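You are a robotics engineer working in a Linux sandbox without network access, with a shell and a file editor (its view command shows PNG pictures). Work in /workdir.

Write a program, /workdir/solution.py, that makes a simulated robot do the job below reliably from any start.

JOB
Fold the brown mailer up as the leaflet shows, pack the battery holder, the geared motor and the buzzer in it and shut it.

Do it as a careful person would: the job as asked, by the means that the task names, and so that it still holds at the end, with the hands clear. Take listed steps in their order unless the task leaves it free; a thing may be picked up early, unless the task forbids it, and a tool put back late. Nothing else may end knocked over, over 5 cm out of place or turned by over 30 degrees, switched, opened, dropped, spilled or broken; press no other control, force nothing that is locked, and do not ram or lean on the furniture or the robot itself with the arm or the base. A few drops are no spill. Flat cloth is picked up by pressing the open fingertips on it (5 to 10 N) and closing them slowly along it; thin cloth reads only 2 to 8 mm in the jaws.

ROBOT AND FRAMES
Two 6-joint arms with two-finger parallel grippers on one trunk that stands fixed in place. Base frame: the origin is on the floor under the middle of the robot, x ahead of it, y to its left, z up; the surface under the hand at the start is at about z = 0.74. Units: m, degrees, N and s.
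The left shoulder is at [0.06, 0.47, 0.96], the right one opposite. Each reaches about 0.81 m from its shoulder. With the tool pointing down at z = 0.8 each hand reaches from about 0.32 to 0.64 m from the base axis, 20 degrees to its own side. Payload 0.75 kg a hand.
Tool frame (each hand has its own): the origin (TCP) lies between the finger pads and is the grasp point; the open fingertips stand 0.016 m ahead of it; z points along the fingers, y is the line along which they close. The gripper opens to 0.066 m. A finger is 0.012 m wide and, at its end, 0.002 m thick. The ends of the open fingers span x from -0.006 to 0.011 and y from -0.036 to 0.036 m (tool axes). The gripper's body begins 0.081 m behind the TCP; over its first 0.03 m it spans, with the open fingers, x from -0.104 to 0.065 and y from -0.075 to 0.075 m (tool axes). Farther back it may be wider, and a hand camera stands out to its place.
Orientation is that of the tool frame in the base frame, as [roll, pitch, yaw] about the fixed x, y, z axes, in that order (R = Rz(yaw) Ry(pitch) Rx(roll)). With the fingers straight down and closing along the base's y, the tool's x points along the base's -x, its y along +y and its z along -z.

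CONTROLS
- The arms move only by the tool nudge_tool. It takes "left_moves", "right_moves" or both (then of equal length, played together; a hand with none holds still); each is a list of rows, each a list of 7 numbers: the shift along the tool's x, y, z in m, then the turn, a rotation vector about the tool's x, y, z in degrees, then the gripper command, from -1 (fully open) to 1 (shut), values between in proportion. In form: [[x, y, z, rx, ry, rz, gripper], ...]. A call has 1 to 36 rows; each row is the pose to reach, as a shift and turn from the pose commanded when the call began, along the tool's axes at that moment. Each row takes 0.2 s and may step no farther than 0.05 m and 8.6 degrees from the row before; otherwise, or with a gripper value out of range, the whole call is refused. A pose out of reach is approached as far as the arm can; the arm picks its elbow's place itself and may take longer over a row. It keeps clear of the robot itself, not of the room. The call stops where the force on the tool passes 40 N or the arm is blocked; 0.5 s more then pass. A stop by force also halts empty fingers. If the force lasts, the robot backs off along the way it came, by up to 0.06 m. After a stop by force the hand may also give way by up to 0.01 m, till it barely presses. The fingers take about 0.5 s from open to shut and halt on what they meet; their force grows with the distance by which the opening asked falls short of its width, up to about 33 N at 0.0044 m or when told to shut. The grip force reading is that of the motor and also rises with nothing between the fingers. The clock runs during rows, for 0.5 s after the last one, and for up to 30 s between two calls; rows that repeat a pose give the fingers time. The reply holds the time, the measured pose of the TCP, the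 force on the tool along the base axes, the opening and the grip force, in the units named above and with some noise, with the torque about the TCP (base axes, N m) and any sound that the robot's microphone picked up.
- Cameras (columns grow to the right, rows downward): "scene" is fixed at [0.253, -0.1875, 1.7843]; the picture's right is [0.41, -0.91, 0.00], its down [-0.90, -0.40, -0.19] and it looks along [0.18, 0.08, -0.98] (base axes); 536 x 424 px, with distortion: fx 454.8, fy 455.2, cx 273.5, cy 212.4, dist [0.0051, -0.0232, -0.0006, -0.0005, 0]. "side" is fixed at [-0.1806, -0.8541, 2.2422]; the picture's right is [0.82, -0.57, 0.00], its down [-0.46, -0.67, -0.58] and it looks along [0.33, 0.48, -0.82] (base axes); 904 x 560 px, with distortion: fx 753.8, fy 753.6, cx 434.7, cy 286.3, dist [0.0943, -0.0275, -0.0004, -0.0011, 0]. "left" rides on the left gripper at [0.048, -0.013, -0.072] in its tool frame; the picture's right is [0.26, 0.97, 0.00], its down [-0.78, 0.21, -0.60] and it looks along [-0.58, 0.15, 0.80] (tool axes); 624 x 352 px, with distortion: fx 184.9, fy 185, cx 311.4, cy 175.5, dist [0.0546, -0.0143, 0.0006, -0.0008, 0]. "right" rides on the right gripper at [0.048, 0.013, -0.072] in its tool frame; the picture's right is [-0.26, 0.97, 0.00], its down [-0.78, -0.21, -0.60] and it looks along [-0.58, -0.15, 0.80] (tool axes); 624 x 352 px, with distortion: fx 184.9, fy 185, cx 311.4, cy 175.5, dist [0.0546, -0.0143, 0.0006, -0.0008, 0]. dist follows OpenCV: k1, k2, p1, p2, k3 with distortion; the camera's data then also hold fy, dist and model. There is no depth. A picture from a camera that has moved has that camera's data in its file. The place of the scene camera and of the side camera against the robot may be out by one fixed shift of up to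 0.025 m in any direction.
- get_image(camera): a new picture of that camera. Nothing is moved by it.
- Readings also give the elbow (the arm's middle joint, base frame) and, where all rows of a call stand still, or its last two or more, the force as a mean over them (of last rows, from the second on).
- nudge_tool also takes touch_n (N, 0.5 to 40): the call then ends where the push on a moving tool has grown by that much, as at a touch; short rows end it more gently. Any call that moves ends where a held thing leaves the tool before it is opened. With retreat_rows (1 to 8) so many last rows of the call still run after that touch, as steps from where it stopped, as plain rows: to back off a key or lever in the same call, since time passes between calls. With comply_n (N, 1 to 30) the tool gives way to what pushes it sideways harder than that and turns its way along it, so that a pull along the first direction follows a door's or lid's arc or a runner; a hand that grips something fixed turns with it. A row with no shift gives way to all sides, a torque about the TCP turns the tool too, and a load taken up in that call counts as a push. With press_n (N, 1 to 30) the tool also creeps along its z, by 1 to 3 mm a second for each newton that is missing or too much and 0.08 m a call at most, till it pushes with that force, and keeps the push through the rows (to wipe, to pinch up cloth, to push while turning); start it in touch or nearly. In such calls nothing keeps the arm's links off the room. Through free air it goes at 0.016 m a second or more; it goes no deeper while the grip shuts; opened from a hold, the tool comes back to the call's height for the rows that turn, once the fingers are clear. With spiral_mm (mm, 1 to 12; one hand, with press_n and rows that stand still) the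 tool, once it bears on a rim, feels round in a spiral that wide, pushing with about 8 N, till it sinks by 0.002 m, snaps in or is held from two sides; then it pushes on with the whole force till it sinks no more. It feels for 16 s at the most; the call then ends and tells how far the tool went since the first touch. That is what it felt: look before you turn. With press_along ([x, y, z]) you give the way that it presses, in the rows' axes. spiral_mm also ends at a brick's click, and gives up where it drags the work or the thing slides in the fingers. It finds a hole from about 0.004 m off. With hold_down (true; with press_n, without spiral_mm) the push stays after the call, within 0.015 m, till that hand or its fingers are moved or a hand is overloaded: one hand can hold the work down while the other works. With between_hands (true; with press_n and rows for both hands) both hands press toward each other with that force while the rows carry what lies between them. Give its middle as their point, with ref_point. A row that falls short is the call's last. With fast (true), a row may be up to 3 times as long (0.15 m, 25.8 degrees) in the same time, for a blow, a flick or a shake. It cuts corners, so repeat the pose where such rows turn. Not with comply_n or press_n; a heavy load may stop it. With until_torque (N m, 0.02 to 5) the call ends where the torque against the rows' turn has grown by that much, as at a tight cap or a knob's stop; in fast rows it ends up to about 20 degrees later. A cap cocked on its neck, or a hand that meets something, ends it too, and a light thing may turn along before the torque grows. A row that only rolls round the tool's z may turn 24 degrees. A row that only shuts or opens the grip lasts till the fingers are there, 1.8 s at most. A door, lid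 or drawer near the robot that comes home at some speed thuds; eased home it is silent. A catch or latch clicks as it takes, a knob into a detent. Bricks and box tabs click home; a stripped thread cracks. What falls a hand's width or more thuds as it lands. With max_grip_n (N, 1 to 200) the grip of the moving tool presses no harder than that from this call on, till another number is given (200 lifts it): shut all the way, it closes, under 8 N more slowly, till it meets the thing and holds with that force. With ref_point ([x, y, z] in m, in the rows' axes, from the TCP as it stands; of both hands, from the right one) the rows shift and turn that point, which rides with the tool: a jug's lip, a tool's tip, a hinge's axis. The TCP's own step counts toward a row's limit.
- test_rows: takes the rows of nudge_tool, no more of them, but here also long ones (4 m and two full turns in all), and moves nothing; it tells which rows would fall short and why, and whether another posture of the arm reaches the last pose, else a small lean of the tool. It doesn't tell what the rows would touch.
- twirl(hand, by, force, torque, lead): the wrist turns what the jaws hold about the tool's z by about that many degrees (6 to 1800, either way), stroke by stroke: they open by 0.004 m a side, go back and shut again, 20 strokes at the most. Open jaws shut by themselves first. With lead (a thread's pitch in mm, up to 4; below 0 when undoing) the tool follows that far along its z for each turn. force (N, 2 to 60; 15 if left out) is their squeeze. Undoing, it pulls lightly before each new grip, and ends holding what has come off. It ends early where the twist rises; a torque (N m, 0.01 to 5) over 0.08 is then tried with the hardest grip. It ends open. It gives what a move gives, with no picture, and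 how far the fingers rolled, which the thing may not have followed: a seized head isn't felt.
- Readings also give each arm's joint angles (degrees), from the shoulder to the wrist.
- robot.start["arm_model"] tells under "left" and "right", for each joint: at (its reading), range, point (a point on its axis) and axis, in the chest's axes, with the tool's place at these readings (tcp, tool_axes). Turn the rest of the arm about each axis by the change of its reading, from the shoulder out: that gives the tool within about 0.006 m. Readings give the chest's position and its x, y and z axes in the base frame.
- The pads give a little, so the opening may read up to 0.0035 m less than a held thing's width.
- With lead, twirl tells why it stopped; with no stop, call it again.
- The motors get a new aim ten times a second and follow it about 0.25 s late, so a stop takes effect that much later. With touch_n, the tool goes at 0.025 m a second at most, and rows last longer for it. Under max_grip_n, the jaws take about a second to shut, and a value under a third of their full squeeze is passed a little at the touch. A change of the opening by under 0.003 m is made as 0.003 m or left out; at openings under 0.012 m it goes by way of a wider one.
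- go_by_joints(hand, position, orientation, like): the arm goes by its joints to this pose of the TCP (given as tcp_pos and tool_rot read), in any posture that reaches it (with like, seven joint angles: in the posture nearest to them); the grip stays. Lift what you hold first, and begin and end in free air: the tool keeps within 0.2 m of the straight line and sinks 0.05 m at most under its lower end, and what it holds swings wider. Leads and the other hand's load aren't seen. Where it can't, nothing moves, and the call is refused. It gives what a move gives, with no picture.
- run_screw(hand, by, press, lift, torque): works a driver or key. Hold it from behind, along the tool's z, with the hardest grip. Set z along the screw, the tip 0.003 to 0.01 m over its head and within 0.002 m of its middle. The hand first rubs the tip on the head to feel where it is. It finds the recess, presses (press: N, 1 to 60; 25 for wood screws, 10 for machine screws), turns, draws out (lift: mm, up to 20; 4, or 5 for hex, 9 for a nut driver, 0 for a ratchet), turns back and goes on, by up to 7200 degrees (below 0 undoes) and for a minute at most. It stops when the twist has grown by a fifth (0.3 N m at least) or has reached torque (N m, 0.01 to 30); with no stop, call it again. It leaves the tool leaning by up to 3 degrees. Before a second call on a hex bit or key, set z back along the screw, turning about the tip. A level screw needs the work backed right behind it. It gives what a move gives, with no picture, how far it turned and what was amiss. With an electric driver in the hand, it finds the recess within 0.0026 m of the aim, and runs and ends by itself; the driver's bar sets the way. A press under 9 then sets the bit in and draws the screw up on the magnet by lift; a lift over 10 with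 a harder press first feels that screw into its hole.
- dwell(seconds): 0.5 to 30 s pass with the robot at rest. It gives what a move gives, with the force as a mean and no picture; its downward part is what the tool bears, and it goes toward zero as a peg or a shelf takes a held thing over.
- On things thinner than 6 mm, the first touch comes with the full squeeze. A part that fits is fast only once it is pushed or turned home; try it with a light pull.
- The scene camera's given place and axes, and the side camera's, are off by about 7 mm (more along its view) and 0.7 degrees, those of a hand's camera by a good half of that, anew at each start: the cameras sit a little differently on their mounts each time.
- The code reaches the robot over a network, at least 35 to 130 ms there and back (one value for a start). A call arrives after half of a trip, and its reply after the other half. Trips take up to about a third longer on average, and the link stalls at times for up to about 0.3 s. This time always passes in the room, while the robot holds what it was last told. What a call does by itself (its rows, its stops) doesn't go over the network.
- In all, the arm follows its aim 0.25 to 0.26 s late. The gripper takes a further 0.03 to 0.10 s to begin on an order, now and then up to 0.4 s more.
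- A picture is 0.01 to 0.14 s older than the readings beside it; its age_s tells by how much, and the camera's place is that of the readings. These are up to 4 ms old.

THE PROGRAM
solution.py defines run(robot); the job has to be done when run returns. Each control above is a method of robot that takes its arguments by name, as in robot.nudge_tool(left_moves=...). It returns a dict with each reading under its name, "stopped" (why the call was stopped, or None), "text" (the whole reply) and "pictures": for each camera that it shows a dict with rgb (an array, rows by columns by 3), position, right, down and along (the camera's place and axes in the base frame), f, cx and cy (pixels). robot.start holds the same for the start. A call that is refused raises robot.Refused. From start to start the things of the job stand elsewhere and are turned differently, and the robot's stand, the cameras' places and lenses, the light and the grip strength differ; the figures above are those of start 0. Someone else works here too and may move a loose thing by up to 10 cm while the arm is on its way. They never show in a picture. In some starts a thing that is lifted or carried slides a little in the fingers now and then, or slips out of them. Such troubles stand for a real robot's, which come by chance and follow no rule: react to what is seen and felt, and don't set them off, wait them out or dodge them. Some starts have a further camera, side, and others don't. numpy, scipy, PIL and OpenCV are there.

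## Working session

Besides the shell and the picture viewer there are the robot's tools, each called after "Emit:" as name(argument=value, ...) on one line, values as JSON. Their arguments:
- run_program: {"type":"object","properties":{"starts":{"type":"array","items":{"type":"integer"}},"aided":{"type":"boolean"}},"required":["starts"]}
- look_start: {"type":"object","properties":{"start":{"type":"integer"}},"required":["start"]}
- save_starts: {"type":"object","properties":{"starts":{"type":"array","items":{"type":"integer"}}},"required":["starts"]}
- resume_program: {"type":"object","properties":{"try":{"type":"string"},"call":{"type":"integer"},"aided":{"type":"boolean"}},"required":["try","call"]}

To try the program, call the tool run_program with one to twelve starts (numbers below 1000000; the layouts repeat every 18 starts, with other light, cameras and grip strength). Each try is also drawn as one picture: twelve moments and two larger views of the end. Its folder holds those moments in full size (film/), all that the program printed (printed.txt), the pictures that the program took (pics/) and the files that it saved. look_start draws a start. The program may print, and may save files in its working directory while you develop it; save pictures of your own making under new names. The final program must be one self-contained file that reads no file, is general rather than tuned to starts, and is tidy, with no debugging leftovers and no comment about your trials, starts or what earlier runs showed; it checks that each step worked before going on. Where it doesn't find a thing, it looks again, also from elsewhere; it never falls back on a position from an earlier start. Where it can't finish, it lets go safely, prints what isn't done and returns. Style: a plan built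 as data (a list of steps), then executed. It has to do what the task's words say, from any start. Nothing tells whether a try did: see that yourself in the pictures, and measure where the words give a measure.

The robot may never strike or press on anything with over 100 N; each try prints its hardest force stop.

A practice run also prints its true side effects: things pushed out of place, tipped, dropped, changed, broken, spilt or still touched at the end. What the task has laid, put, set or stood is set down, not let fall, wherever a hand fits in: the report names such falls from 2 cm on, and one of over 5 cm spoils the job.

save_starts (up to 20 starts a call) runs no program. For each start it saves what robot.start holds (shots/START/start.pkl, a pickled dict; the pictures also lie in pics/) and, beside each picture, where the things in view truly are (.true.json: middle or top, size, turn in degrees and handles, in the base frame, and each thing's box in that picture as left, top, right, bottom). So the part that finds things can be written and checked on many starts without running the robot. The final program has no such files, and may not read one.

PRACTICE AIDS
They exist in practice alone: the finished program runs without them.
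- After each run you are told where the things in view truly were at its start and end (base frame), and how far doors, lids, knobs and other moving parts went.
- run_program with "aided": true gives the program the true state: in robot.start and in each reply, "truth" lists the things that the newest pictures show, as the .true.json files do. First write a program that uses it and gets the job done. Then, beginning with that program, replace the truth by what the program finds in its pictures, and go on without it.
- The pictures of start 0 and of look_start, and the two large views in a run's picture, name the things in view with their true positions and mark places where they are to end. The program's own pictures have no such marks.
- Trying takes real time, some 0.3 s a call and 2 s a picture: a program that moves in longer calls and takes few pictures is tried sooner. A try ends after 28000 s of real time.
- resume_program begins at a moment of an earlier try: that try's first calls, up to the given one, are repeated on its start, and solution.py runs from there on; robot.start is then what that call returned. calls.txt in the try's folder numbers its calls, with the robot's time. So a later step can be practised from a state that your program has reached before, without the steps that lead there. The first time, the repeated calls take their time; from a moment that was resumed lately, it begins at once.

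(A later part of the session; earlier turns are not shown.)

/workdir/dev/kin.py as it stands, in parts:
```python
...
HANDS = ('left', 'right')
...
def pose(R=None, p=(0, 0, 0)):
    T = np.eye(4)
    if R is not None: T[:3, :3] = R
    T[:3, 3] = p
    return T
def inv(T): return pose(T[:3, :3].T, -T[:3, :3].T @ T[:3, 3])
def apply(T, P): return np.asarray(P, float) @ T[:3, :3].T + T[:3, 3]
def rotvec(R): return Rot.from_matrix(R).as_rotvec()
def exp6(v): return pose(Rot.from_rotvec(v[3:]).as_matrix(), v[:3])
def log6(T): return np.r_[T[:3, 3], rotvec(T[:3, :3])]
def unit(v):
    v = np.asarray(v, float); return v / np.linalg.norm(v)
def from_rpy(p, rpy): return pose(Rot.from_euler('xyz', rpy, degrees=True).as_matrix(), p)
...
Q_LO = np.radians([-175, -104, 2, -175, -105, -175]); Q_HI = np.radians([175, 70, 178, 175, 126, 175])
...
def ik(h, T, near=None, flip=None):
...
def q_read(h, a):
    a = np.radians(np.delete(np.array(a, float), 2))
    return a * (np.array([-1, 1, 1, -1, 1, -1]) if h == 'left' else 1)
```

```bash
cd /workdir; cat > dev/drv0.py <<'E'
import pickle, time
def tool_pose(p, z, x_hint):
    z = unit(z); x = np.asarray(x_hint, float); x = unit(x - z * (x @ z))
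    return pose(np.c_[x, np.cross(z, x), z], p)
class Rig:
    def __init__(s, robot):
        s.r = robot; s.last = robot.start; s.log = []
        s.cmd = {h: s.read(h) for h in HANDS}; s.grip = {h: -1.0 for h in HANDS}
    def read(s, h): return from_rpy(s.last[h + '_tcp_pos'], s.last[h + '_tool_rot'])
    def q(s, h): return q_read(h, s.last[h + '_joint angles'])
    def note(s, r, kind):
        s.last = r
        s.log.append(dict(kind=kind, cmd={h: s.cmd[h].copy() for h in HANDS}, r={k: v for k, v in r.items() if k not in ('pictures', 'truth')}))
    def sync(s, h, T):
        r = s.r.go_by_joints(hand=h, position=list(map(float, T[:3, 3])), orientation=list(map(float, Rot.from_matrix(T[:3, :3]).as_euler('xyz', degrees=True))))
        s.cmd[h] = T.copy(); s.note(r, 'sync'); return r
    def rows(s, paths, grips={}, **kw):
        n = max(len(p) for p in paths.values())
        for i in range(0, n, 36):
            a = {}
            for h, p in paths.items():
                p = (list(p) + [p[-1]] * n)[:n][i:i + 36]
                s.grip[h] = grips.get(h, s.grip[h])
                v = [log6(inv(s.cmd[h]) @ T) for T in p]
                a[h + '_moves'] = [list(map(float, np.r_[x[:3], np.degrees(x[3:]), s.grip[h]])) for x in v]
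                s.cmd[h] = p[-1].copy()
            r = s.r.nudge_tool(**a, **kw); s.note(r, 'move')
            if r['stopped']: print('STOPPED', r['stopped']); break
        return r
    def line(s, A, B, step=0.04, turn=7.5):
        d = B[:3, 3] - A[:3, 3]; w = rotvec(A[:3, :3].T @ B[:3, :3])
        n = int(max(np.linalg.norm(d) / step, np.degrees(np.linalg.norm(w)) / turn)) + 1
        return [pose(A[:3, :3] @ Rot.from_rotvec(w * k / n).as_matrix(), A[:3, 3] + d * k / n) for k in range(1, n + 1)]
    def go(s, h, T, g=None, step=0.04, **kw):
        return s.rows({h: s.line(s.cmd[h], T, step)}, {} if g is None else {h: g}, **kw)
    def shot(s, c):
        r = s.r.get_image(camera=c)
        s.log.append(dict(kind='shot', cam=c, pic=r['pictures'][c], truth=r.get('truth'), cmd={h: s.cmd[h].copy() for h in HANDS}, r=s.log[-1]['r'] if s.log else None))
        return r
    def save(s): pickle.dump(s.log, open('log.pkl', 'wb'))
E
cat > dev/exp1.py <<'E'
BODY=np.array([[x,y,z] for x in(-0.11,0.07) for y in(-0.078,0.078) for z in(-0.081,-0.13)]+[[0,0.036,0.016],[0,-0.036,0.016]])
def okpose(h,T,near=None):
    q=ik(h,T,near)
    if q is None or (q<Q_LO+0.15).any() or (q>Q_HI-0.1).any() or abs(q[4])<0.3: return None
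    P=apply(T,BODY)
    if P[:,2].min()<0.772 or P[:,0].min()<0.2 or P[:,0].max()>0.6: return None
    return q
def run(robot):
    g=Rig(robot); rng=np.random.default_rng(1)
    m=[t for t in robot.start['truth'] if t['name']=='brown mailer'][0]; c=np.array(m['centre'])
    park={h:tool_pose([0.3,0.47*s,1.05],[0,0,-1],[-1,0,0]) for h,s in(('left',1),('right',-1))}
    for h in HANDS: print(g.sync(h,park[h])['text'][:600])
    g.shot('scene'); 
    for h,s in(('left',1),('right',-1)):
        g.go(h,tool_pose(c+[0.03,0.12*s,0.15],[0,0,-1],[-1,0,0]))
        n=0
        while n<40:
            p=c+[rng.uniform(-0.08,0.15),s*rng.uniform(-0.04,0.24),rng.uniform(0.05,0.16)]
            t=np.radians(rng.uniform(0,55)); az=-s*np.radians(rng.uniform(20,130))
            z=np.array([np.sin(t)*np.cos(az),np.sin(t)*np.sin(az),-np.cos(t)]); r=rng.uniform(0,2*np.pi)
            T=tool_pose(p,z,[np.cos(r),np.sin(r),0])
            q=g.q(h)
            for P in g.line(g.cmd[h],T):
                q=okpose(h,P,q)
                if q is None: break
            if q is None: continue
            C=apply(T,[0.048,0,-0.073]); d=T[:3,:3]@unit([-0.25,0,0.95]); hit=C+d*(0.743-C[2])/d[2]
            if d[2]>-0.3 or abs(hit[0]-c[0]-0.04)>0.12 or abs(hit[1]-c[1])>0.15: continue
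            g.go(h,T,g=[-1,-1,1,0][n%4]); g.note(robot.dwell(seconds=0.5),'dwell'); g.shot(h); n+=1
            if n%8==0: g.shot('scene'); g.shot('side')
        g.go(h,pose(g.cmd[h][:3,:3],c+[0.05,0.25*s,0.22])); g.sync(h,park[h])
    g.save()
E
cat dev/kin.py dev/drv0.py dev/exp1.py > solution.py
```

```text
(no output)
```

Emit:
run_program(starts=[14,12], aided=true)

```text
start 14: the program ran to its end; ended at 356 s after 269 calls; force stops 0; side effects: none; picture: runs/003_start14/film.png
truly, at the start (base frame, m): brown mailer middle [0.309, -0.025, 0.741], turned -104.0 degrees; battery holder middle [0.396, 0.338, 0.749], turned 33.0 degrees; brown mailer inside top [0.313, -0.026, 0.743], turned -104.0 degrees; geared motor middle [0.352, -0.459, 0.749], turned 122.0 degrees; buzzer middle [0.489, -0.262, 0.748], turned 80.0 degrees; brown mailer left outer wall middle [0.341, 0.104, 0.741], turned to -0.0 degrees (shut 90.0, open 0.0); brown mailer left back ear middle [0.428, 0.071, 0.741], turned to 0.0 degrees (shut 90.0, open 0.0); brown mailer left wall top middle [0.35, 0.14, 0.741], turned to 0.0 degrees (shut 90.0, open 0.0); brown mailer left front ear middle [0.25, 0.115, 0.741], turned to -0.0 degrees (shut 90.0, open 0.0); brown mailer right back ear middle [0.368, -0.165, 0.741], turned to 0.0 degrees (shut 90.0, open 0.0); brown mailer back wall middle [0.399, -0.047, 0.741], turned to -0.0 degrees (shut 90.0, open 0.0); brown mailer left inner wall middle [0.359, 0.176, 0.741], turned to 0.0 degrees (shut 90.0, open 0.0); brown mailer right lid wing middle [0.461, -0.179, 0.741], turned to 0.0 degrees (shut 90.0, open 0.0); brown mailer right inner wall middle [0.259, -0.225, 0.741], turned to 0.0 degrees (shut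 90.0, open 0.0); brown mailer front wall middle [0.219, -0.002, 0.741], turned to 0.0 degrees (shut 90.0, open 0.0); brown mailer right wall top middle [0.268, -0.189, 0.741], turned to 0.0 degrees (shut 90.0, open 0.0)
truly, at the end (base frame, m): brown mailer middle [0.309, -0.025, 0.741], turned -104.0 degrees; battery holder middle [0.396, 0.338, 0.749], turned 33.0 degrees; brown mailer inside top [0.313, -0.026, 0.743], turned -104.0 degrees; geared motor middle [0.352, -0.459, 0.749], turned 122.0 degrees; buzzer middle [0.489, -0.262, 0.748], turned 80.0 degrees; brown mailer right inner wall middle [0.259, -0.225, 0.741], turned to 0.0 degrees (shut 90.0, open 0.0); brown mailer right wall top middle [0.268, -0.189, 0.741], turned to 0.0 degrees (shut 90.0, open 0.0); brown mailer left inner wall middle [0.359, 0.176, 0.741], turned to 0.0 degrees (shut 90.0, open 0.0); brown mailer right back ear middle [0.368, -0.165, 0.741], turned to 0.0 degrees (shut 90.0, open 0.0); brown mailer right outer wall middle [0.277, -0.153, 0.741], turned to -0.0 degrees (shut 90.0, open 0.0); brown mailer right lid wing middle [0.461, -0.179, 0.741], turned to 0.0 degrees (shut 90.0, open 0.0)
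truly, parts that move: brown mailer left outer wall turns from 90 (shut) to 0 (open) degrees: -0 at the start, -0 to -0 on the way, -0 at the end; brown mailer left back ear turns from 90 (shut) to 0 (open) degrees: 0 at the start, 0 to 0 on the way, 0 at the end; brown mailer left wall top turns from 90 (shut) to 0 (open) degrees: 0 at the start, 0 to 0 on the way, 0 at the end; brown mailer left front ear turns from 90 (shut) to 0 (open) degrees: -0 at the start, -0 to -0 on the way, -0 at the end; brown mailer right back ear turns from 90 (shut) to 0 (open) degrees: 0 at the start, 0 to 0 on the way, 0 at the end; brown mailer back wall turns from 90 (shut) to 0 (open) degrees: -0 at the start, -0 to -0 on the way, -0 at the end; brown mailer left inner wall turns from 90 (shut) to 0 (open) degrees: 0 at the start, 0 to 0 on the way, 0 at the end; brown mailer right lid wing turns from 90 (shut) to 0 (open) degrees: 0 at the start, 0 to 0 on the way, 0 at the end
clock: 2.0
left_tcp_pos: [0.3008, 0.47, 1.0466]
left_tool_rot: [-180.0, -0.9, 180.0]
left_ft_force: [6.0, -0.6, 3.3]
left_torque: [0.09, 0.26, 0.0]
left_grip_width: 0.0661
left_finger_force: 0.1
left_joint angles: [0.0, -21.6, 0.0, 114.4, 0.0, 88.2, -0.1]
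left_elbow: [0.0049, 0.47, 1.2611]
right_tcp_pos: [0.3766, -0.2464, 1.0028]
right_tool_rot: [-179.5, -0.7, -179.8]
right_ft_force: [-0.4, -0.3, -1.6]
right_torque: [0.05, -0.18, -0.01]
right_grip_width: 0.0661
right_finger_force: 0.1
right_joint angles: [35.2, 6.7, 0.0, 92.6, 0.0, 81.6, 35.0]
right_elbow: [0.1369, -0.416, 1.251]
chest positio
clock: 3.4
left_tcp_pos: [0.3003, 0.4703, 1.0464]
left_tool_rot: [-180.0, -0.9, 179.9]
left_ft_force: [5.5, -0.3, 2.6]
left_torque: [0.11, 0.26, -0.01]
left_grip_width: 0.0661
left_finger_force: 0.0
left_joint angles: [0.0, -21.7, 0.0, 114.6, 0.0, 88.2, -0.1]
left_elbow: [0.0041, 0.4701, 1.261]
right_tcp_pos: [0.3023, -0.4694, 1.0459]
right_tool_rot: [179.9, -0.8, -179.9]
right_ft_force: [6.1, 0.8, 1.8]
right_torque: [0.08, -0.2, 0.0]
right_grip_width: 0.0661
right_finger_force: 0.2
right_joint angles: [0.0, -21.5, 0.0, 114.4, 0.1, 87.9, -0.1]
right_elbow: [0.0051, -0.4701, 1.2609]
chest posit

start 12: the program ran to its end; ended at 362 s after 269 calls; force stops 0; side effects: none; picture: runs/003_start12/film.png
truly, at the start (base frame, m): brown mailer middle [0.302, 0.067, 0.741], turned -85.0 degrees; battery holder middle [0.301, 0.384, 0.749], turned 57.0 degrees; brown mailer inside top [0.306, 0.067, 0.743], turned -85.0 degrees; geared motor middle [0.465, -0.289, 0.749], turned 116.0 degrees; buzzer middle [0.392, -0.22, 0.748], turned 49.0 degrees; brown mailer right inner wall middle [0.319, -0.139, 0.741], turned to 0.0 degrees (shut 90.0, open 0.0); brown mailer right wall top middle [0.316, -0.102, 0.741], turned to 0.0 degrees (shut 90.0, open 0.0); brown mailer right outer wall middle [0.313, -0.065, 0.741], turned to -0.0 degrees (shut 90.0, open 0.0); brown mailer right back ear middle [0.403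, -0.046, 0.741], turned to 0.0 degrees (shut 90.0, open 0.0); brown mailer right front ear middle [0.22, -0.062, 0.741], turned to -0.0 degrees (shut 90.0, open 0.0); brown mailer right lid wing middle [0.495, -0.03, 0.741], turned to 0.0 degrees (shut 90.0, open 0.0); brown mailer front wall middle [0.209, 0.059, 0.741], turned to 0.0 degrees (shut 90.0, open 0.0); brown mailer left outer wall middle [0.29, 0.199, 0.741], turned to -0.0 degrees (shut 90.0, open 0.0); brown mailer left front ear middle [0.2, 0.18, 0.741], turned to -0.0 degrees (shut 90.0, open 0.0); brown mailer back wall middle [0.394, 0.075, 0.741], turned to -0.0 degrees (shut 90.0, open 0.0); brown mailer left wall top middle [0.287, 0.236, 0.741], turned to 0.0 degrees (shut 90.0, open 0.0)
truly, at the end (base frame, m): brown mailer middle [0.302, 0.067, 0.741], turned -85.0 degrees; battery holder middle [0.301, 0.384, 0.749], turned 57.0 degrees; brown mailer inside top [0.306, 0.067, 0.743], turned -85.0 degrees; geared motor middle [0.465, -0.289, 0.749], turned 116.0 degrees; buzzer middle [0.392, -0.22, 0.748], turned 49.0 degrees; brown mailer left inner wall middle [0.284, 0.273, 0.741], turned to 0.0 degrees (shut 90.0, open 0.0); brown mailer left wall top middle [0.287, 0.236, 0.741], turned to 0.0 degrees (shut 90.0, open 0.0); brown mailer left outer wall middle [0.29, 0.199, 0.741], turned to -0.0 degrees (shut 90.0, open 0.0); brown mailer left back ear middle [0.383, 0.195, 0.741], turned to 0.0 degrees (shut 90.0, open 0.0); brown mailer left front ear middle [0.2, 0.18, 0.741], turned to -0.0 degrees (shut 90.0, open 0.0); brown mailer left lid wing middle [0.476, 0.194, 0.741], turned to 0.0 degrees (shut 90.0, open 0.0); brown mailer right inner wall middle [0.319, -0.139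, 0.741], turned to 0.0 degrees (shut 90.0, open 0.0)
truly, parts that move: brown mailer right inner wall turns from 90 (shut) to 0 (open) degrees: 0 at the start, 0 to 0 on the way, 0 at the end; brown mailer right wall top turns from 90 (shut) to 0 (open) degrees: 0 at the start, 0 to 0 on the way, 0 at the end; brown mailer right outer wall turns from 90 (shut) to 0 (open) degrees: -0 at the start, -0 to -0 on the way, -0 at the end; brown mailer right back ear turns from 90 (shut) to 0 (open) degrees: 0 at the start, 0 to 0 on the way, 0 at the end; brown mailer right front ear turns from 90 (shut) to 0 (open) degrees: -0 at the start, -0 to -0 on the way, -0 at the end; brown mailer right lid wing turns from 90 (shut) to 0 (open) degrees: 0 at the start, 0 to 0 on the way, 0 at the end; brown mailer front wall turns from 90 (shut) to 0 (open) degrees: 0 at the start, 0 to 0 on the way, 0 at the end; brown mailer left outer wall turns from 90 (shut) to 0 (open) degrees: -0 at the start, -0 to -0 on the way, -0 at the end
clock: 1.9
left_tcp_pos: [0.3012, 0.4695, 1.0472]
left_tool_rot: [-180.0, -1.0, 179.9]
left_ft_force: [5.6, -0.4, 3.6]
left_torque: [0.01, 0.2, 0.02]
left_grip_width: 0.066
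left_finger_force: 0.0
left_joint angles: [0.2, -21.6, 0.0, 114.3, 0.0, 88.4, 0.0]
left_elbow: [0.0051, 0.4699, 1.2609]
right_tcp_pos: [0.329, -0.1244, 1.0071]
right_tool_rot: [-179.2, -0.7, -179.7]
right_ft_force: [-1.5, -1.7, -3.0]
right_torque: [0.1, -0.17, -0.03]
right_grip_width: 0.066
right_finger_force: 0.1
right_joint angles: [52.1, 16.6, 0.0, 77.9, 0.1, 86.6, 51.8]
right_elbow: [0.1479, -0.3567, 1.2299]
chest posit
clock: 3.7
left_tcp_pos: [0.3005, 0.4696, 1.0468]
left_tool_rot: [-180.0, -1.0, 179.9]
left_ft_force: [6.3, 0.5, 4.1]
left_torque: [0.01, 0.19, 0.02]
left_grip_width: 0.066
left_finger_force: 0.1
left_joint angles: [0.1, -21.7, 0.0, 114.5, 0.0, 88.3, 0.0]
left_elbow: [0.0039, 0.47, 1.261]
right_tcp_pos: [0.3025, -0.4686, 1.0462]
right_tool_rot: [179.9, -0.9, -179.8]
right_ft_force: [6.5, 0.4, 2.5]
right_torque: [0.03, -0.21, -0.03]
right_grip_width: 0.066
right_finger_force: 0.1
right_joint angles: [0.3, -21.4, 0.0, 114.3, 0.1, 88.0, 0.0]
right_elbow: [0.0061, -0.4701, 1.2611]
chest position:
```

```bash
cd /workdir; ls runs/003_start14; cat > /tmp/t.py <<'E'
import sys;sys.path.insert(0,'/workdir/dev')
from kin import *
import pickle
np.set_printoptions(precision=2,suppress=True,linewidth=200)
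for run in ('003_start14','003_start12'):
  L=pickle.load(open(f'/workdir/runs/{run}/log.pkl','rb'))
  for h in HANDS:
    prev=None;X=[];E=[];E0=[]
    for i,l in enumerate(L):
        if l['kind']=='shot' and l['cam']==h:
            r=l['r'];qr=q_read(h,r[h+'_joint angles']);qm=ik(h,from_rpy(r[h+'_tcp_pos'],r[h+'_tool_rot']),qr); qc=ik(h,l['cmd'][h],qm)
            r0=L[i-2]['r'];q0=ik(h,from_rpy(r0[h+'_tcp_pos'],r0[h+'_tool_rot']),qr)
            if prev is not None:
                # direction at end of line
                A,B=prev,l['cmd'][h]; d=B[:3,3]-A[:3,3]; w=rotvec(A[:3,:3].T@B[:3,:3])
                P=pose(A[:3,:3]@Rot.from_rotvec(w*0.85).as_matrix(),A[:3,3]+d*0.85)
                X.append(np.degrees(qc-ik(h,P,qc)));E.append(np.degrees(qm-qc));E0.append(np.degrees(q0-qc))
            prev=l['cmd'][h]
    X=np.array(X);E=np.array(E);E0=np.array(E0)
    print(run,h)
    for j in range(6):
        p=X[:,j]>0.5;n=X[:,j]<-0.5
        print('  j',j,'pos %.2f+-%.2f (n%d) neg %.2f+-%.2f (n%d) | before dwell pos %.2f+-%.2f neg %.2f+-%.2f'%(E[p,j].mean(),E[p,j].std(),p.sum(),E[n,j].mean(),E[n,j].std(),n.sum(),E0[p,j].mean(),E0[p,j].std(),E0[n,j].mean(),E0[n,j].std()))
E
python3 /tmp/t.py
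```

```text
calls.txt
film
film.png
log.pkl
pics
printed.txt
solution.py
003_start14 left
  j 0 pos -0.14+-0.13 (n17) neg 0.12+-0.16 (n15) | before dwell pos -0.17+-0.14 neg 0.12+-0.15
  j 1 pos 0.38+-0.15 (n26) neg 1.78+-0.36 (n10) | before dwell pos 0.34+-0.17 neg 1.86+-0.34
  j 2 pos 0.01+-0.30 (n13) neg 0.88+-0.23 (n23) | before dwell pos -0.16+-0.30 neg 0.96+-0.26
  j 3 pos -0.05+-0.17 (n15) neg 0.41+-0.25 (n14) | before dwell pos -0.13+-0.18 neg 0.66+-0.28
  j 4 pos -0.27+-0.23 (n26) neg 0.20+-0.14 (n10) | before dwell pos -0.35+-0.20 neg 0.33+-0.11
  j 5 pos -0.26+-0.27 (n19) neg 0.21+-0.21 (n18) | before dwell pos -0.32+-0.32 neg 0.25+-0.23
003_start14 right
  j 0 pos -0.10+-0.08 (n15) neg 0.10+-0.14 (n14) | before dwell pos -0.11+-0.08 neg 0.12+-0.14
  j 1 pos 0.41+-0.26 (n22) neg 1.77+-0.24 (n11) | before dwell pos 0.36+-0.26 neg 1.81+-0.25
  j 2 pos -0.02+-0.32 (n18) neg 0.70+-0.19 (n18) | before dwell pos -0.08+-0.33 neg 0.81+-0.24
  j 3 pos -0.28+-0.24 (n20) neg 0.06+-0.22 (n15) | before dwell pos -0.46+-0.25 neg 0.19+-0.21
  j 4 pos -0.18+-0.16 (n17) neg 0.21+-0.25 (n16) | before dwell pos -0.30+-0.18 neg 0.26+-0.25
  j 5 pos -0.23+-0.25 (n17) neg 0.22+-0.28 (n22) | before dwell pos -0.30+-0.24 neg 0.34+-0.34
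003_start12 left
  j 0 pos -0.13+-0.14 (n15) neg 0.12+-0.16 (n13) | before dwell pos -0.12+-0.14 neg 0.12+-0.17
  j 1 pos 0.31+-0.17 (n28) neg 1.60+-0.22 (n10) | before dwell pos 0.28+-0.17 neg 1.64+-0.25
  j 2 pos -0.04+-0.26 (n12) neg 0.89+-0.20 (n21) | before dwell pos -0.17+-0.32 neg 0.96+-0.17
  j 3 pos -0.12+-0.21 (n21) neg 0.29+-0.37 (n11) | before dwell pos -0.24+-0.17 neg 0.51+-0.49
  j 4 pos -0.22+-0.20 (n27) neg 0.06+-0.18 (n9) | before dwell pos -0.28+-0.20 neg 0.17+-0.23
  j 5 pos -0.21+-0.29 (n21) neg 0.35+-0.26 (n18) | before dwell pos -0.21+-0.32 neg 0.43+-0.21
003_start12 right
  j 0 pos -0.12+-0.11 (n19) neg 0.12+-0.14 (n12) | before dwell pos -0.13+-0.11 neg 0.12+-0.15
  j 1 pos 0.51+-0.40 (n19) neg 2.11+-0.39 (n13) | before dwell pos 0.45+-0.42 neg 2.13+-0.40
  j 2 pos -0.07+-0.23 (n19) neg 0.79+-0.48 (n19) | before dwell pos -0.14+-0.25 neg 0.92+-0.51
  j 3 pos -0.44+-0.20 (n18) neg 0.02+-0.19 (n18) | before dwell pos -0.60+-0.33 neg 0.13+-0.17
  j 4 pos -0.05+-0.26 (n20) neg 0.17+-0.21 (n17) | before dwell pos -0.17+-0.28 neg 0.23+-0.25
  j 5 pos -0.13+-0.22 (n14) neg 0.29+-0.26 (n24) | before dwell pos -0.26+-0.22 neg 0.36+-0.27
```

```bash
cd /workdir; cat > dev/cam.py <<'E'
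import cv2
class View:
    def __init__(s, pic):
        s.rgb = np.asarray(pic['rgb']); s.f = np.array([pic['f'], pic.get('fy', pic['f'])]); s.c = np.array([pic['cx'], pic['cy']])
        s.dist = np.array(pic.get('dist', np.zeros(5)), float)
        U, _, V = np.linalg.svd(np.c_[pic['right'], pic['down'], pic['along']])
        s.given = pose(U @ V, pic['position']); s.T = s.given.copy(); s.h, s.w = s.rgb.shape[:2]
    def pixel(s, X):
        z = np.maximum(X[..., 2], 1e-4); x, y = X[..., 0] / z, X[..., 1] / z
        k1, k2, p1, p2, k3 = s.dist; r2 = np.minimum(x * x + y * y, 4.2); g = 1 + r2 * (k1 + r2 * (k2 + r2 * k3))
        return np.stack([x * g + 2 * p1 * x * y + p2 * (r2 + 2 * x * x), y * g + p1 * (r2 + 2 * y * y) + 2 * p2 * x * y], -1) * s.f + s.c
    def project(s, P, T=None): return s.pixel(apply(inv(s.T if T is None else T), P))
    def rays(s, uv):
        K = np.array([[s.f[0], 0, s.c[0]], [0, s.f[1], s.c[1]], [0, 0, 1]])
        xy = cv2.undistortPointsIter(np.asarray(uv, float).reshape(-1, 1, 2), K, s.dist, None, None, (cv2.TERM_CRITERIA_COUNT, 30, 0)).reshape(-1, 2)
        return np.c_[xy, np.ones(len(xy))]
    def on_plane(s, uv, z):
        d = s.rays(uv) @ s.T[:3, :3].T
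        return s.T[:3, 3] + d * ((z - s.T[2, 3]) / d[:, 2])[:, None]
    def plan(s, img, B, xs, ys, z=0.0):
        X, Y = np.meshgrid(xs, ys); uv = s.project(apply(B, np.stack([X, Y, np.full_like(X, z)], -1))).astype(np.float32)
        return cv2.remap(img, uv[..., 0], uv[..., 1], cv2.INTER_LINEAR)
E
cat > dev/all.py <<'E'
import pickle,json,sys
for _f in ('kin','cam'): exec(open(f'/workdir/dev/{_f}.py').read())
np.set_printoptions(precision=2,suppress=True,linewidth=200)
def truthB(tr):
    m=[t for t in tr if t['name']=='brown mailer'][0]
    return pose(rz(np.radians(m['yaw'])),[m['centre'][0],m['centre'][1],0.74])
E
cat > /tmp/t.py <<'E'
exec(open('/workdir/dev/all.py').read())
L=pickle.load(open('/workdir/runs/003_start14/log.pkl','rb'))
S=[l for l in L if l['kind']=='shot']
B=truthB(S[0]['truth'])
xs=np.arange(-0.27,0.27,0.001);ys=np.arange(0.33,-0.16,-0.001)
ims=[]
for k in (0,1,2,3,4,50+1):
    v=View(S[k]['pic']); ims.append(v.plan(v.rgb,B,xs,ys,0.003))
cv2.imwrite('/tmp/a.png',np.vstack([np.hstack(ims[:3]),np.hstack(ims[3:])])[...,::-1])
E
python3 /tmp/t.py
```

```text
(no output)
```

View /tmp/a.png

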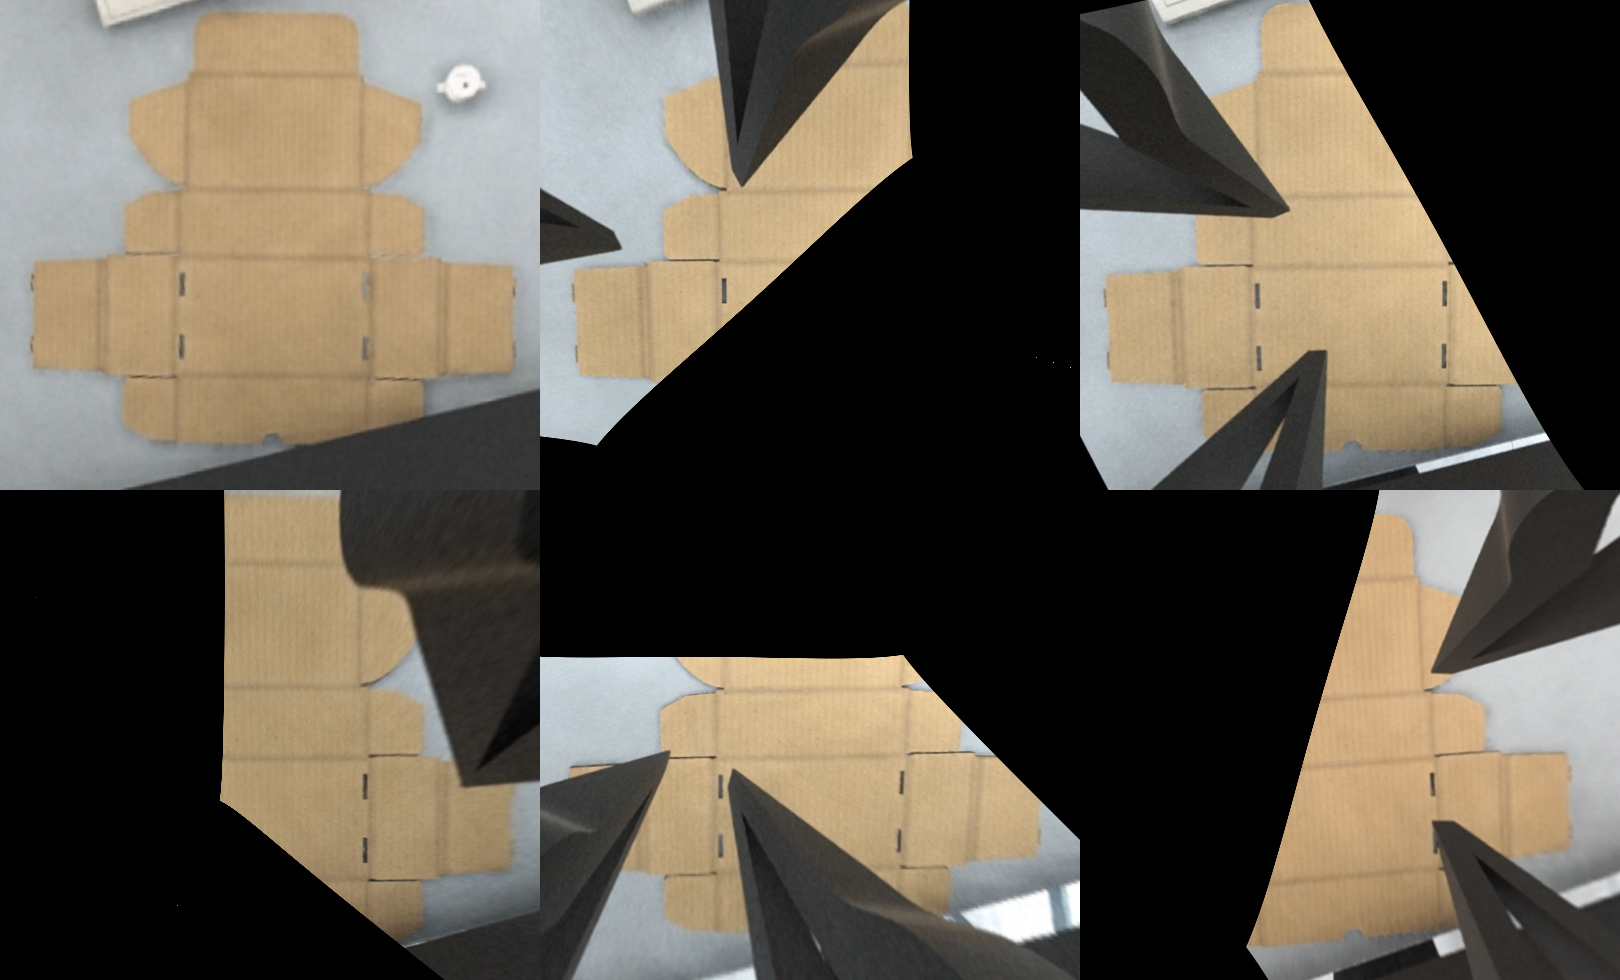

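```bash
cd /workdir; cat > dev/blank.py <<'E'
HALF_OUTLINE = np.array([[10, -127], [95, -127], [95, -124], [130, -124], [148, -112], [148, -60], [166, -59], [166, -54], [240, -54], [240, 54], [166, 54], [166, 59], [148, 60], [148, 112], [130, 124], [95, 124], [95,127], [105,135],[125,153],[143,180],[144,212],[92,235],[87,241],[81,241],[81,290],[77,299],[68,303],[0,303]]) * 1e-3
SLOTS = [(sx * 0.0925, sy * 0.031) for sx in (-1, 1) for sy in (-1, 1)]
SLOT = (0.0022, 0.012)
def edge_samples(step=0.006):
    P, N = [], []
    def add(a, b, sign):
        n = int(np.linalg.norm(b - a) / step); t = unit(b - a)
        for k in range(n):
            P.append(a + (b - a) * (k + 0.5) / n); N.append(sign * np.array([t[1], -t[0]]))
    for m in (1, -1):
        H = HALF_OUTLINE * [m, 1]
        for a, b in zip(H[:-1], H[1:]): add(a, b, m)
    return np.array(P), np.array(N)
def brownness(rgb):
    f = cv2.GaussianBlur(rgb.astype(np.float32), (0, 0), 0.7)
    return (f[..., 0] - f[..., 2]) / (f.sum(-1) + 30), f.mean(-1)
def sample(img, uv):
    uv = uv.astype(np.float32)
    return cv2.remap(img, uv[..., 0], uv[..., 1], cv2.INTER_LINEAR, borderMode=cv2.BORDER_CONSTANT, borderValue=np.nan)
def find_outline(v, C, reach, feat, EP, EN):
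    """C: camera pose in the blank's frame; returns model points, picture normals and found pixels"""
    br, lum = feat
    z = np.where(((C[:2, 3] - EP) * EN).sum(1) > 0, 0.0, 0.003)
    P = np.c_[EP, z]; X = apply(inv(C), P); uv = v.pixel(X)
    t = v.project(P + 0.001 * np.c_[-EN[:, 1], EN[:, 0], 0 * z], C) - uv; t /= np.linalg.norm(t, axis=1)[:, None] + 1e-9
    n = np.c_[t[:, 1], -t[:, 0]]; o = v.project(P + 0.001 * np.c_[EN, 0 * z], C) - uv
    n *= np.sign((n * o).sum(1))[:, None]
    s = np.arange(-reach - 4, reach + 4.01, 0.5)
    G = uv[:, None] + s[None, :, None] * n[:, None]
    b, l = sample(br, G), sample(lum, G)
    step = b[:, :-6] - b[:, 6:]; step = step[:, 4:-4]; ss = s[7:-7]
    dark = np.minimum(l[:, :-14], l[:, 14:]) < 0.4 * np.percentile(lum, 85)
    step = np.where(np.isfinite(step) & ~dark & np.isfinite(l[:, :-14] + l[:, 14:]), step, -1)
    k = np.clip(np.argmax(step * (1 - 0.3 * np.abs(ss) / (reach + 1)), 1), 1, len(ss) - 2); i = np.arange(len(k))
    a0, a1, a2 = step[i, k - 1], step[i, k], step[i, k + 1]
    ok = (a1 > 0.05) & (a0 > 0) & (a2 > 0) & (a1 >= a0) & (a1 >= a2) & (X[:, 2] > 0.02) & (np.hypot(X[:, 0], X[:, 1]) < 2.05 * X[:, 2])
    d = ss[k] + 0.25 * (a0 - a2) / np.minimum(a0 - 2 * a1 + a2, -1e-6)
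    return P[ok], n[ok], (uv + d[:, None] * n)[ok], np.nonzero(ok)[0]
def register(v, C0, reaches=(24, 16, 10, 6, 4, 3, 3), prior=(0.01, 0.06)):
    feat = brownness(v.rgb); EP, EN = edge_samples(); x = np.zeros(6); W = np.repeat(1 / np.array(prior), 3)
    for reach in reaches:
        P, n, uv, idx = find_outline(v, C0 @ exp6(x), reach, feat, EP, EN)
        if len(P) < 10: return None
        res = lambda x: ((v.project(P, C0 @ exp6(x)) - uv) * n).sum(1)
        for it in range(4):
            r = res(x); J = np.stack([(res(x + e) - r) / 1e-5 for e in 1e-5 * np.eye(6)], 1)
            sc = max(reach / 5, 0.6); w = 1 / (1 + (r / sc) ** 2) / sc ** 2 / 3
            H = J.T @ (J * w[:, None]); x = x - np.linalg.solve(H + np.diag(W ** 2), J.T @ (w * r) + W ** 2 * x)
    r = res(x)
    return dict(C=C0 @ exp6(x), H=H, r=r, P=P, n=n, uv=uv, idx=idx, x=x)
E
sed -i "s/('kin','cam')/('kin','cam','blank')/" dev/all.py
cat > dev/ortho.py <<'E'
exec(open('/workdir/dev/all.py').read())
xs=np.arange(-0.01,0.26,0.00033333);ys=np.arange(0.315,-0.14,-0.00033333)
acc=np.zeros((len(ys),len(xs),3));wa=np.zeros((len(ys),len(xs)));out={}
for run in ('003_start14','003_start12'):
    L=pickle.load(open(f'/workdir/runs/{run}/log.pkl','rb'))
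    S=[l for l in L if l['kind']=='shot']; B=truthB(S[0]['truth'])
    for k,l in enumerate(S):
        if l['cam'] not in HANDS: continue
        v=View(l['pic']); f=register(v,inv(B)@v.given)
        if f is None: print(k,'fail'); continue
        good=(abs(f['r'])<1.2); sd=np.sqrt(np.diag(np.linalg.inv(f['H']+1e-3*np.eye(6))))
        if k%8==0: print(k,len(f['r']),'%.2f'%good.mean(),'%.2f'%f['r'][good].std(),f['x'][:3]*1e3,np.degrees(f['x'][3:]),sd[:3]*1e3)
        if good.mean()<0.6 or good.sum()<70: continue
        out[run,k]=f
        v.T=f['C']
        for m in (1,-1):
            im=v.plan(v.rgb.astype(np.float32),np.eye(4),xs*m,ys,0.003); X,Y=np.meshgrid(xs*m,ys)
            ok=v.plan(cv2.erode((v.rgb.mean(-1)>60).astype(np.uint8)|cv2.morphologyEx((v.rgb.mean(-1)>90).astype(np.uint8),cv2.MORPH_CLOSE,np.ones((9,9))),np.ones((7,7))),np.eye(4),xs*m,ys,0.003)
            ok&=v.plan(cv2.erode(cv2.morphologyEx((v.rgb.mean(-1)>100).astype(np.uint8),cv2.MORPH_CLOSE,np.ones((9,9))),np.ones((7,7))),np.eye(4),xs*m,ys,0.003)
            d2=(X-v.T[0,3])**2+(Y-v.T[1,3])**2+v.T[2,3]**2
            w=ok*(v.T[2,3]/d2)**5*(apply(inv(v.T),np.stack([X,Y,0*X],-1))[...,2]>0.4*np.sqrt(d2)); acc+=im*w[...,None]; wa+=w
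print(len(out)); pickle.dump(out,open('/tmp/fits.pkl','wb'))
im=(acc/(wa[...,None]+1e-9)).astype(np.uint8)
cv2.imwrite('/tmp/ortho.png',im[...,::-1])
px=lambda p:(int((p[0]-xs[0])*3000),int((ys[0]-p[1])*3000))
for x in range(0,260,20):
    for y in range(-140,320,20): cv2.circle(im,px((x/1e3,y/1e3)),1,(0,0,255),-1)
    cv2.putText(im,str(x),px((x/1e3,0.307)),0,0.4,(0,0,255))
for y in range(-120,320,20): cv2.putText(im,str(y),px((0.247,y/1e3)),0,0.4,(0,0,255))
for p in HALF_OUTLINE: cv2.circle(im,px(p),2,(255,0,0),-1)
cv2.imwrite('/tmp/a.png',im[...,::-1])
E
time python3 dev/ortho.py
```

```text
8 82 0.87 0.49 [-0.89 -8.89  3.25] [-2.45  0.43 -0.22] [0.72 0.84 0.62]
16 95 0.92 0.40 [ 5.05 -4.01 -4.33] [-1.04  2.03  2.1 ] [1.06 0.86 0.57]
24 72 0.78 0.39 [-1.04 -2.33 -0.14] [ 1.44 -0.31  0.11] [1.07 1.25 0.72]
32 146 0.96 0.31 [ 6.53 -2.74  4.44] [-2.63  0.62  0.32] [0.62 0.38 0.55]
48 69 0.93 0.38 [ 0.88 -1.61  3.6 ] [-0.78 -1.19 -0.6 ] [1.44 1.21 0.49]
56 75 0.88 0.42 [-0.92  0.88 -9.41] [ 1.98 -0.15  4.32] [1.58 4.53 1.52]
64 66 0.97 0.33 [-0.14  0.39 -2.98] [-0.82  0.71  5.98] [0.79 0.63 0.41]
72 58 0.83 0.46 [-7.27  4.17 -3.02] [ 2.88 -1.01  3.75] [1.04 0.67 0.36]
88 65 0.74 0.49 [-10.7    3.76  -3.2 ] [ 3.2  -0.28  3.7 ] [2.01 1.28 0.44]
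96 31 0.71 0.40 [ 5.21 -1.44 -3.04] [-2.17 -2.47  1.96] [3.81 2.52 3.53]
8 97 0.85 0.30 [-0.93 -4.44  9.92] [-0.54  4.23 -5.12] [0.72 0.58 0.25]
16 61 0.93 0.40 [-2.4   0.4  10.02] [ 0.45  3.2  -5.26] [1.72 2.11 0.72]
24 71 0.77 0.46 [-7.38 -7.3   8.44] [-0.01  3.6  -5.81] [1.27 0.67 0.36]
32 53 0.85 0.52 [ 0.36 -6.71 11.24] [-0.8   2.46 -5.67] [2.09 1.71 0.58]
48 70 0.93 0.52 [-5.58 -4.69 10.74] [-0.77  4.18 -5.06] [1.2  1.18 0.38]
56 62 0.85 0.47 [-3.13  5.2   2.4 ] [ 2.12  0.44 -0.59] [2.09 1.6  0.71]
64 73 0.95 0.32 [-4.85  1.86  3.94] [0.87 2.28 0.99] [0.68 0.65 0.61]
72 66 0.86 0.44 [-0.24 -3.75  4.48] [-1.42  1.64  0.42] [0.6  0.96 0.72]
88 65 0.80 0.51 [-7.51  4.23  9.39] [ 2.05  1.19 -0.42] [1.68 0.81 0.32]
96 65 0.89 0.50 [2.01 5.41 8.8 ] [ 1.48 -1.76 -1.5 ] [1.43 1.03 0.82]
35
real	0m33.486s
user	0m29.992s
sys	0m4.609s
```

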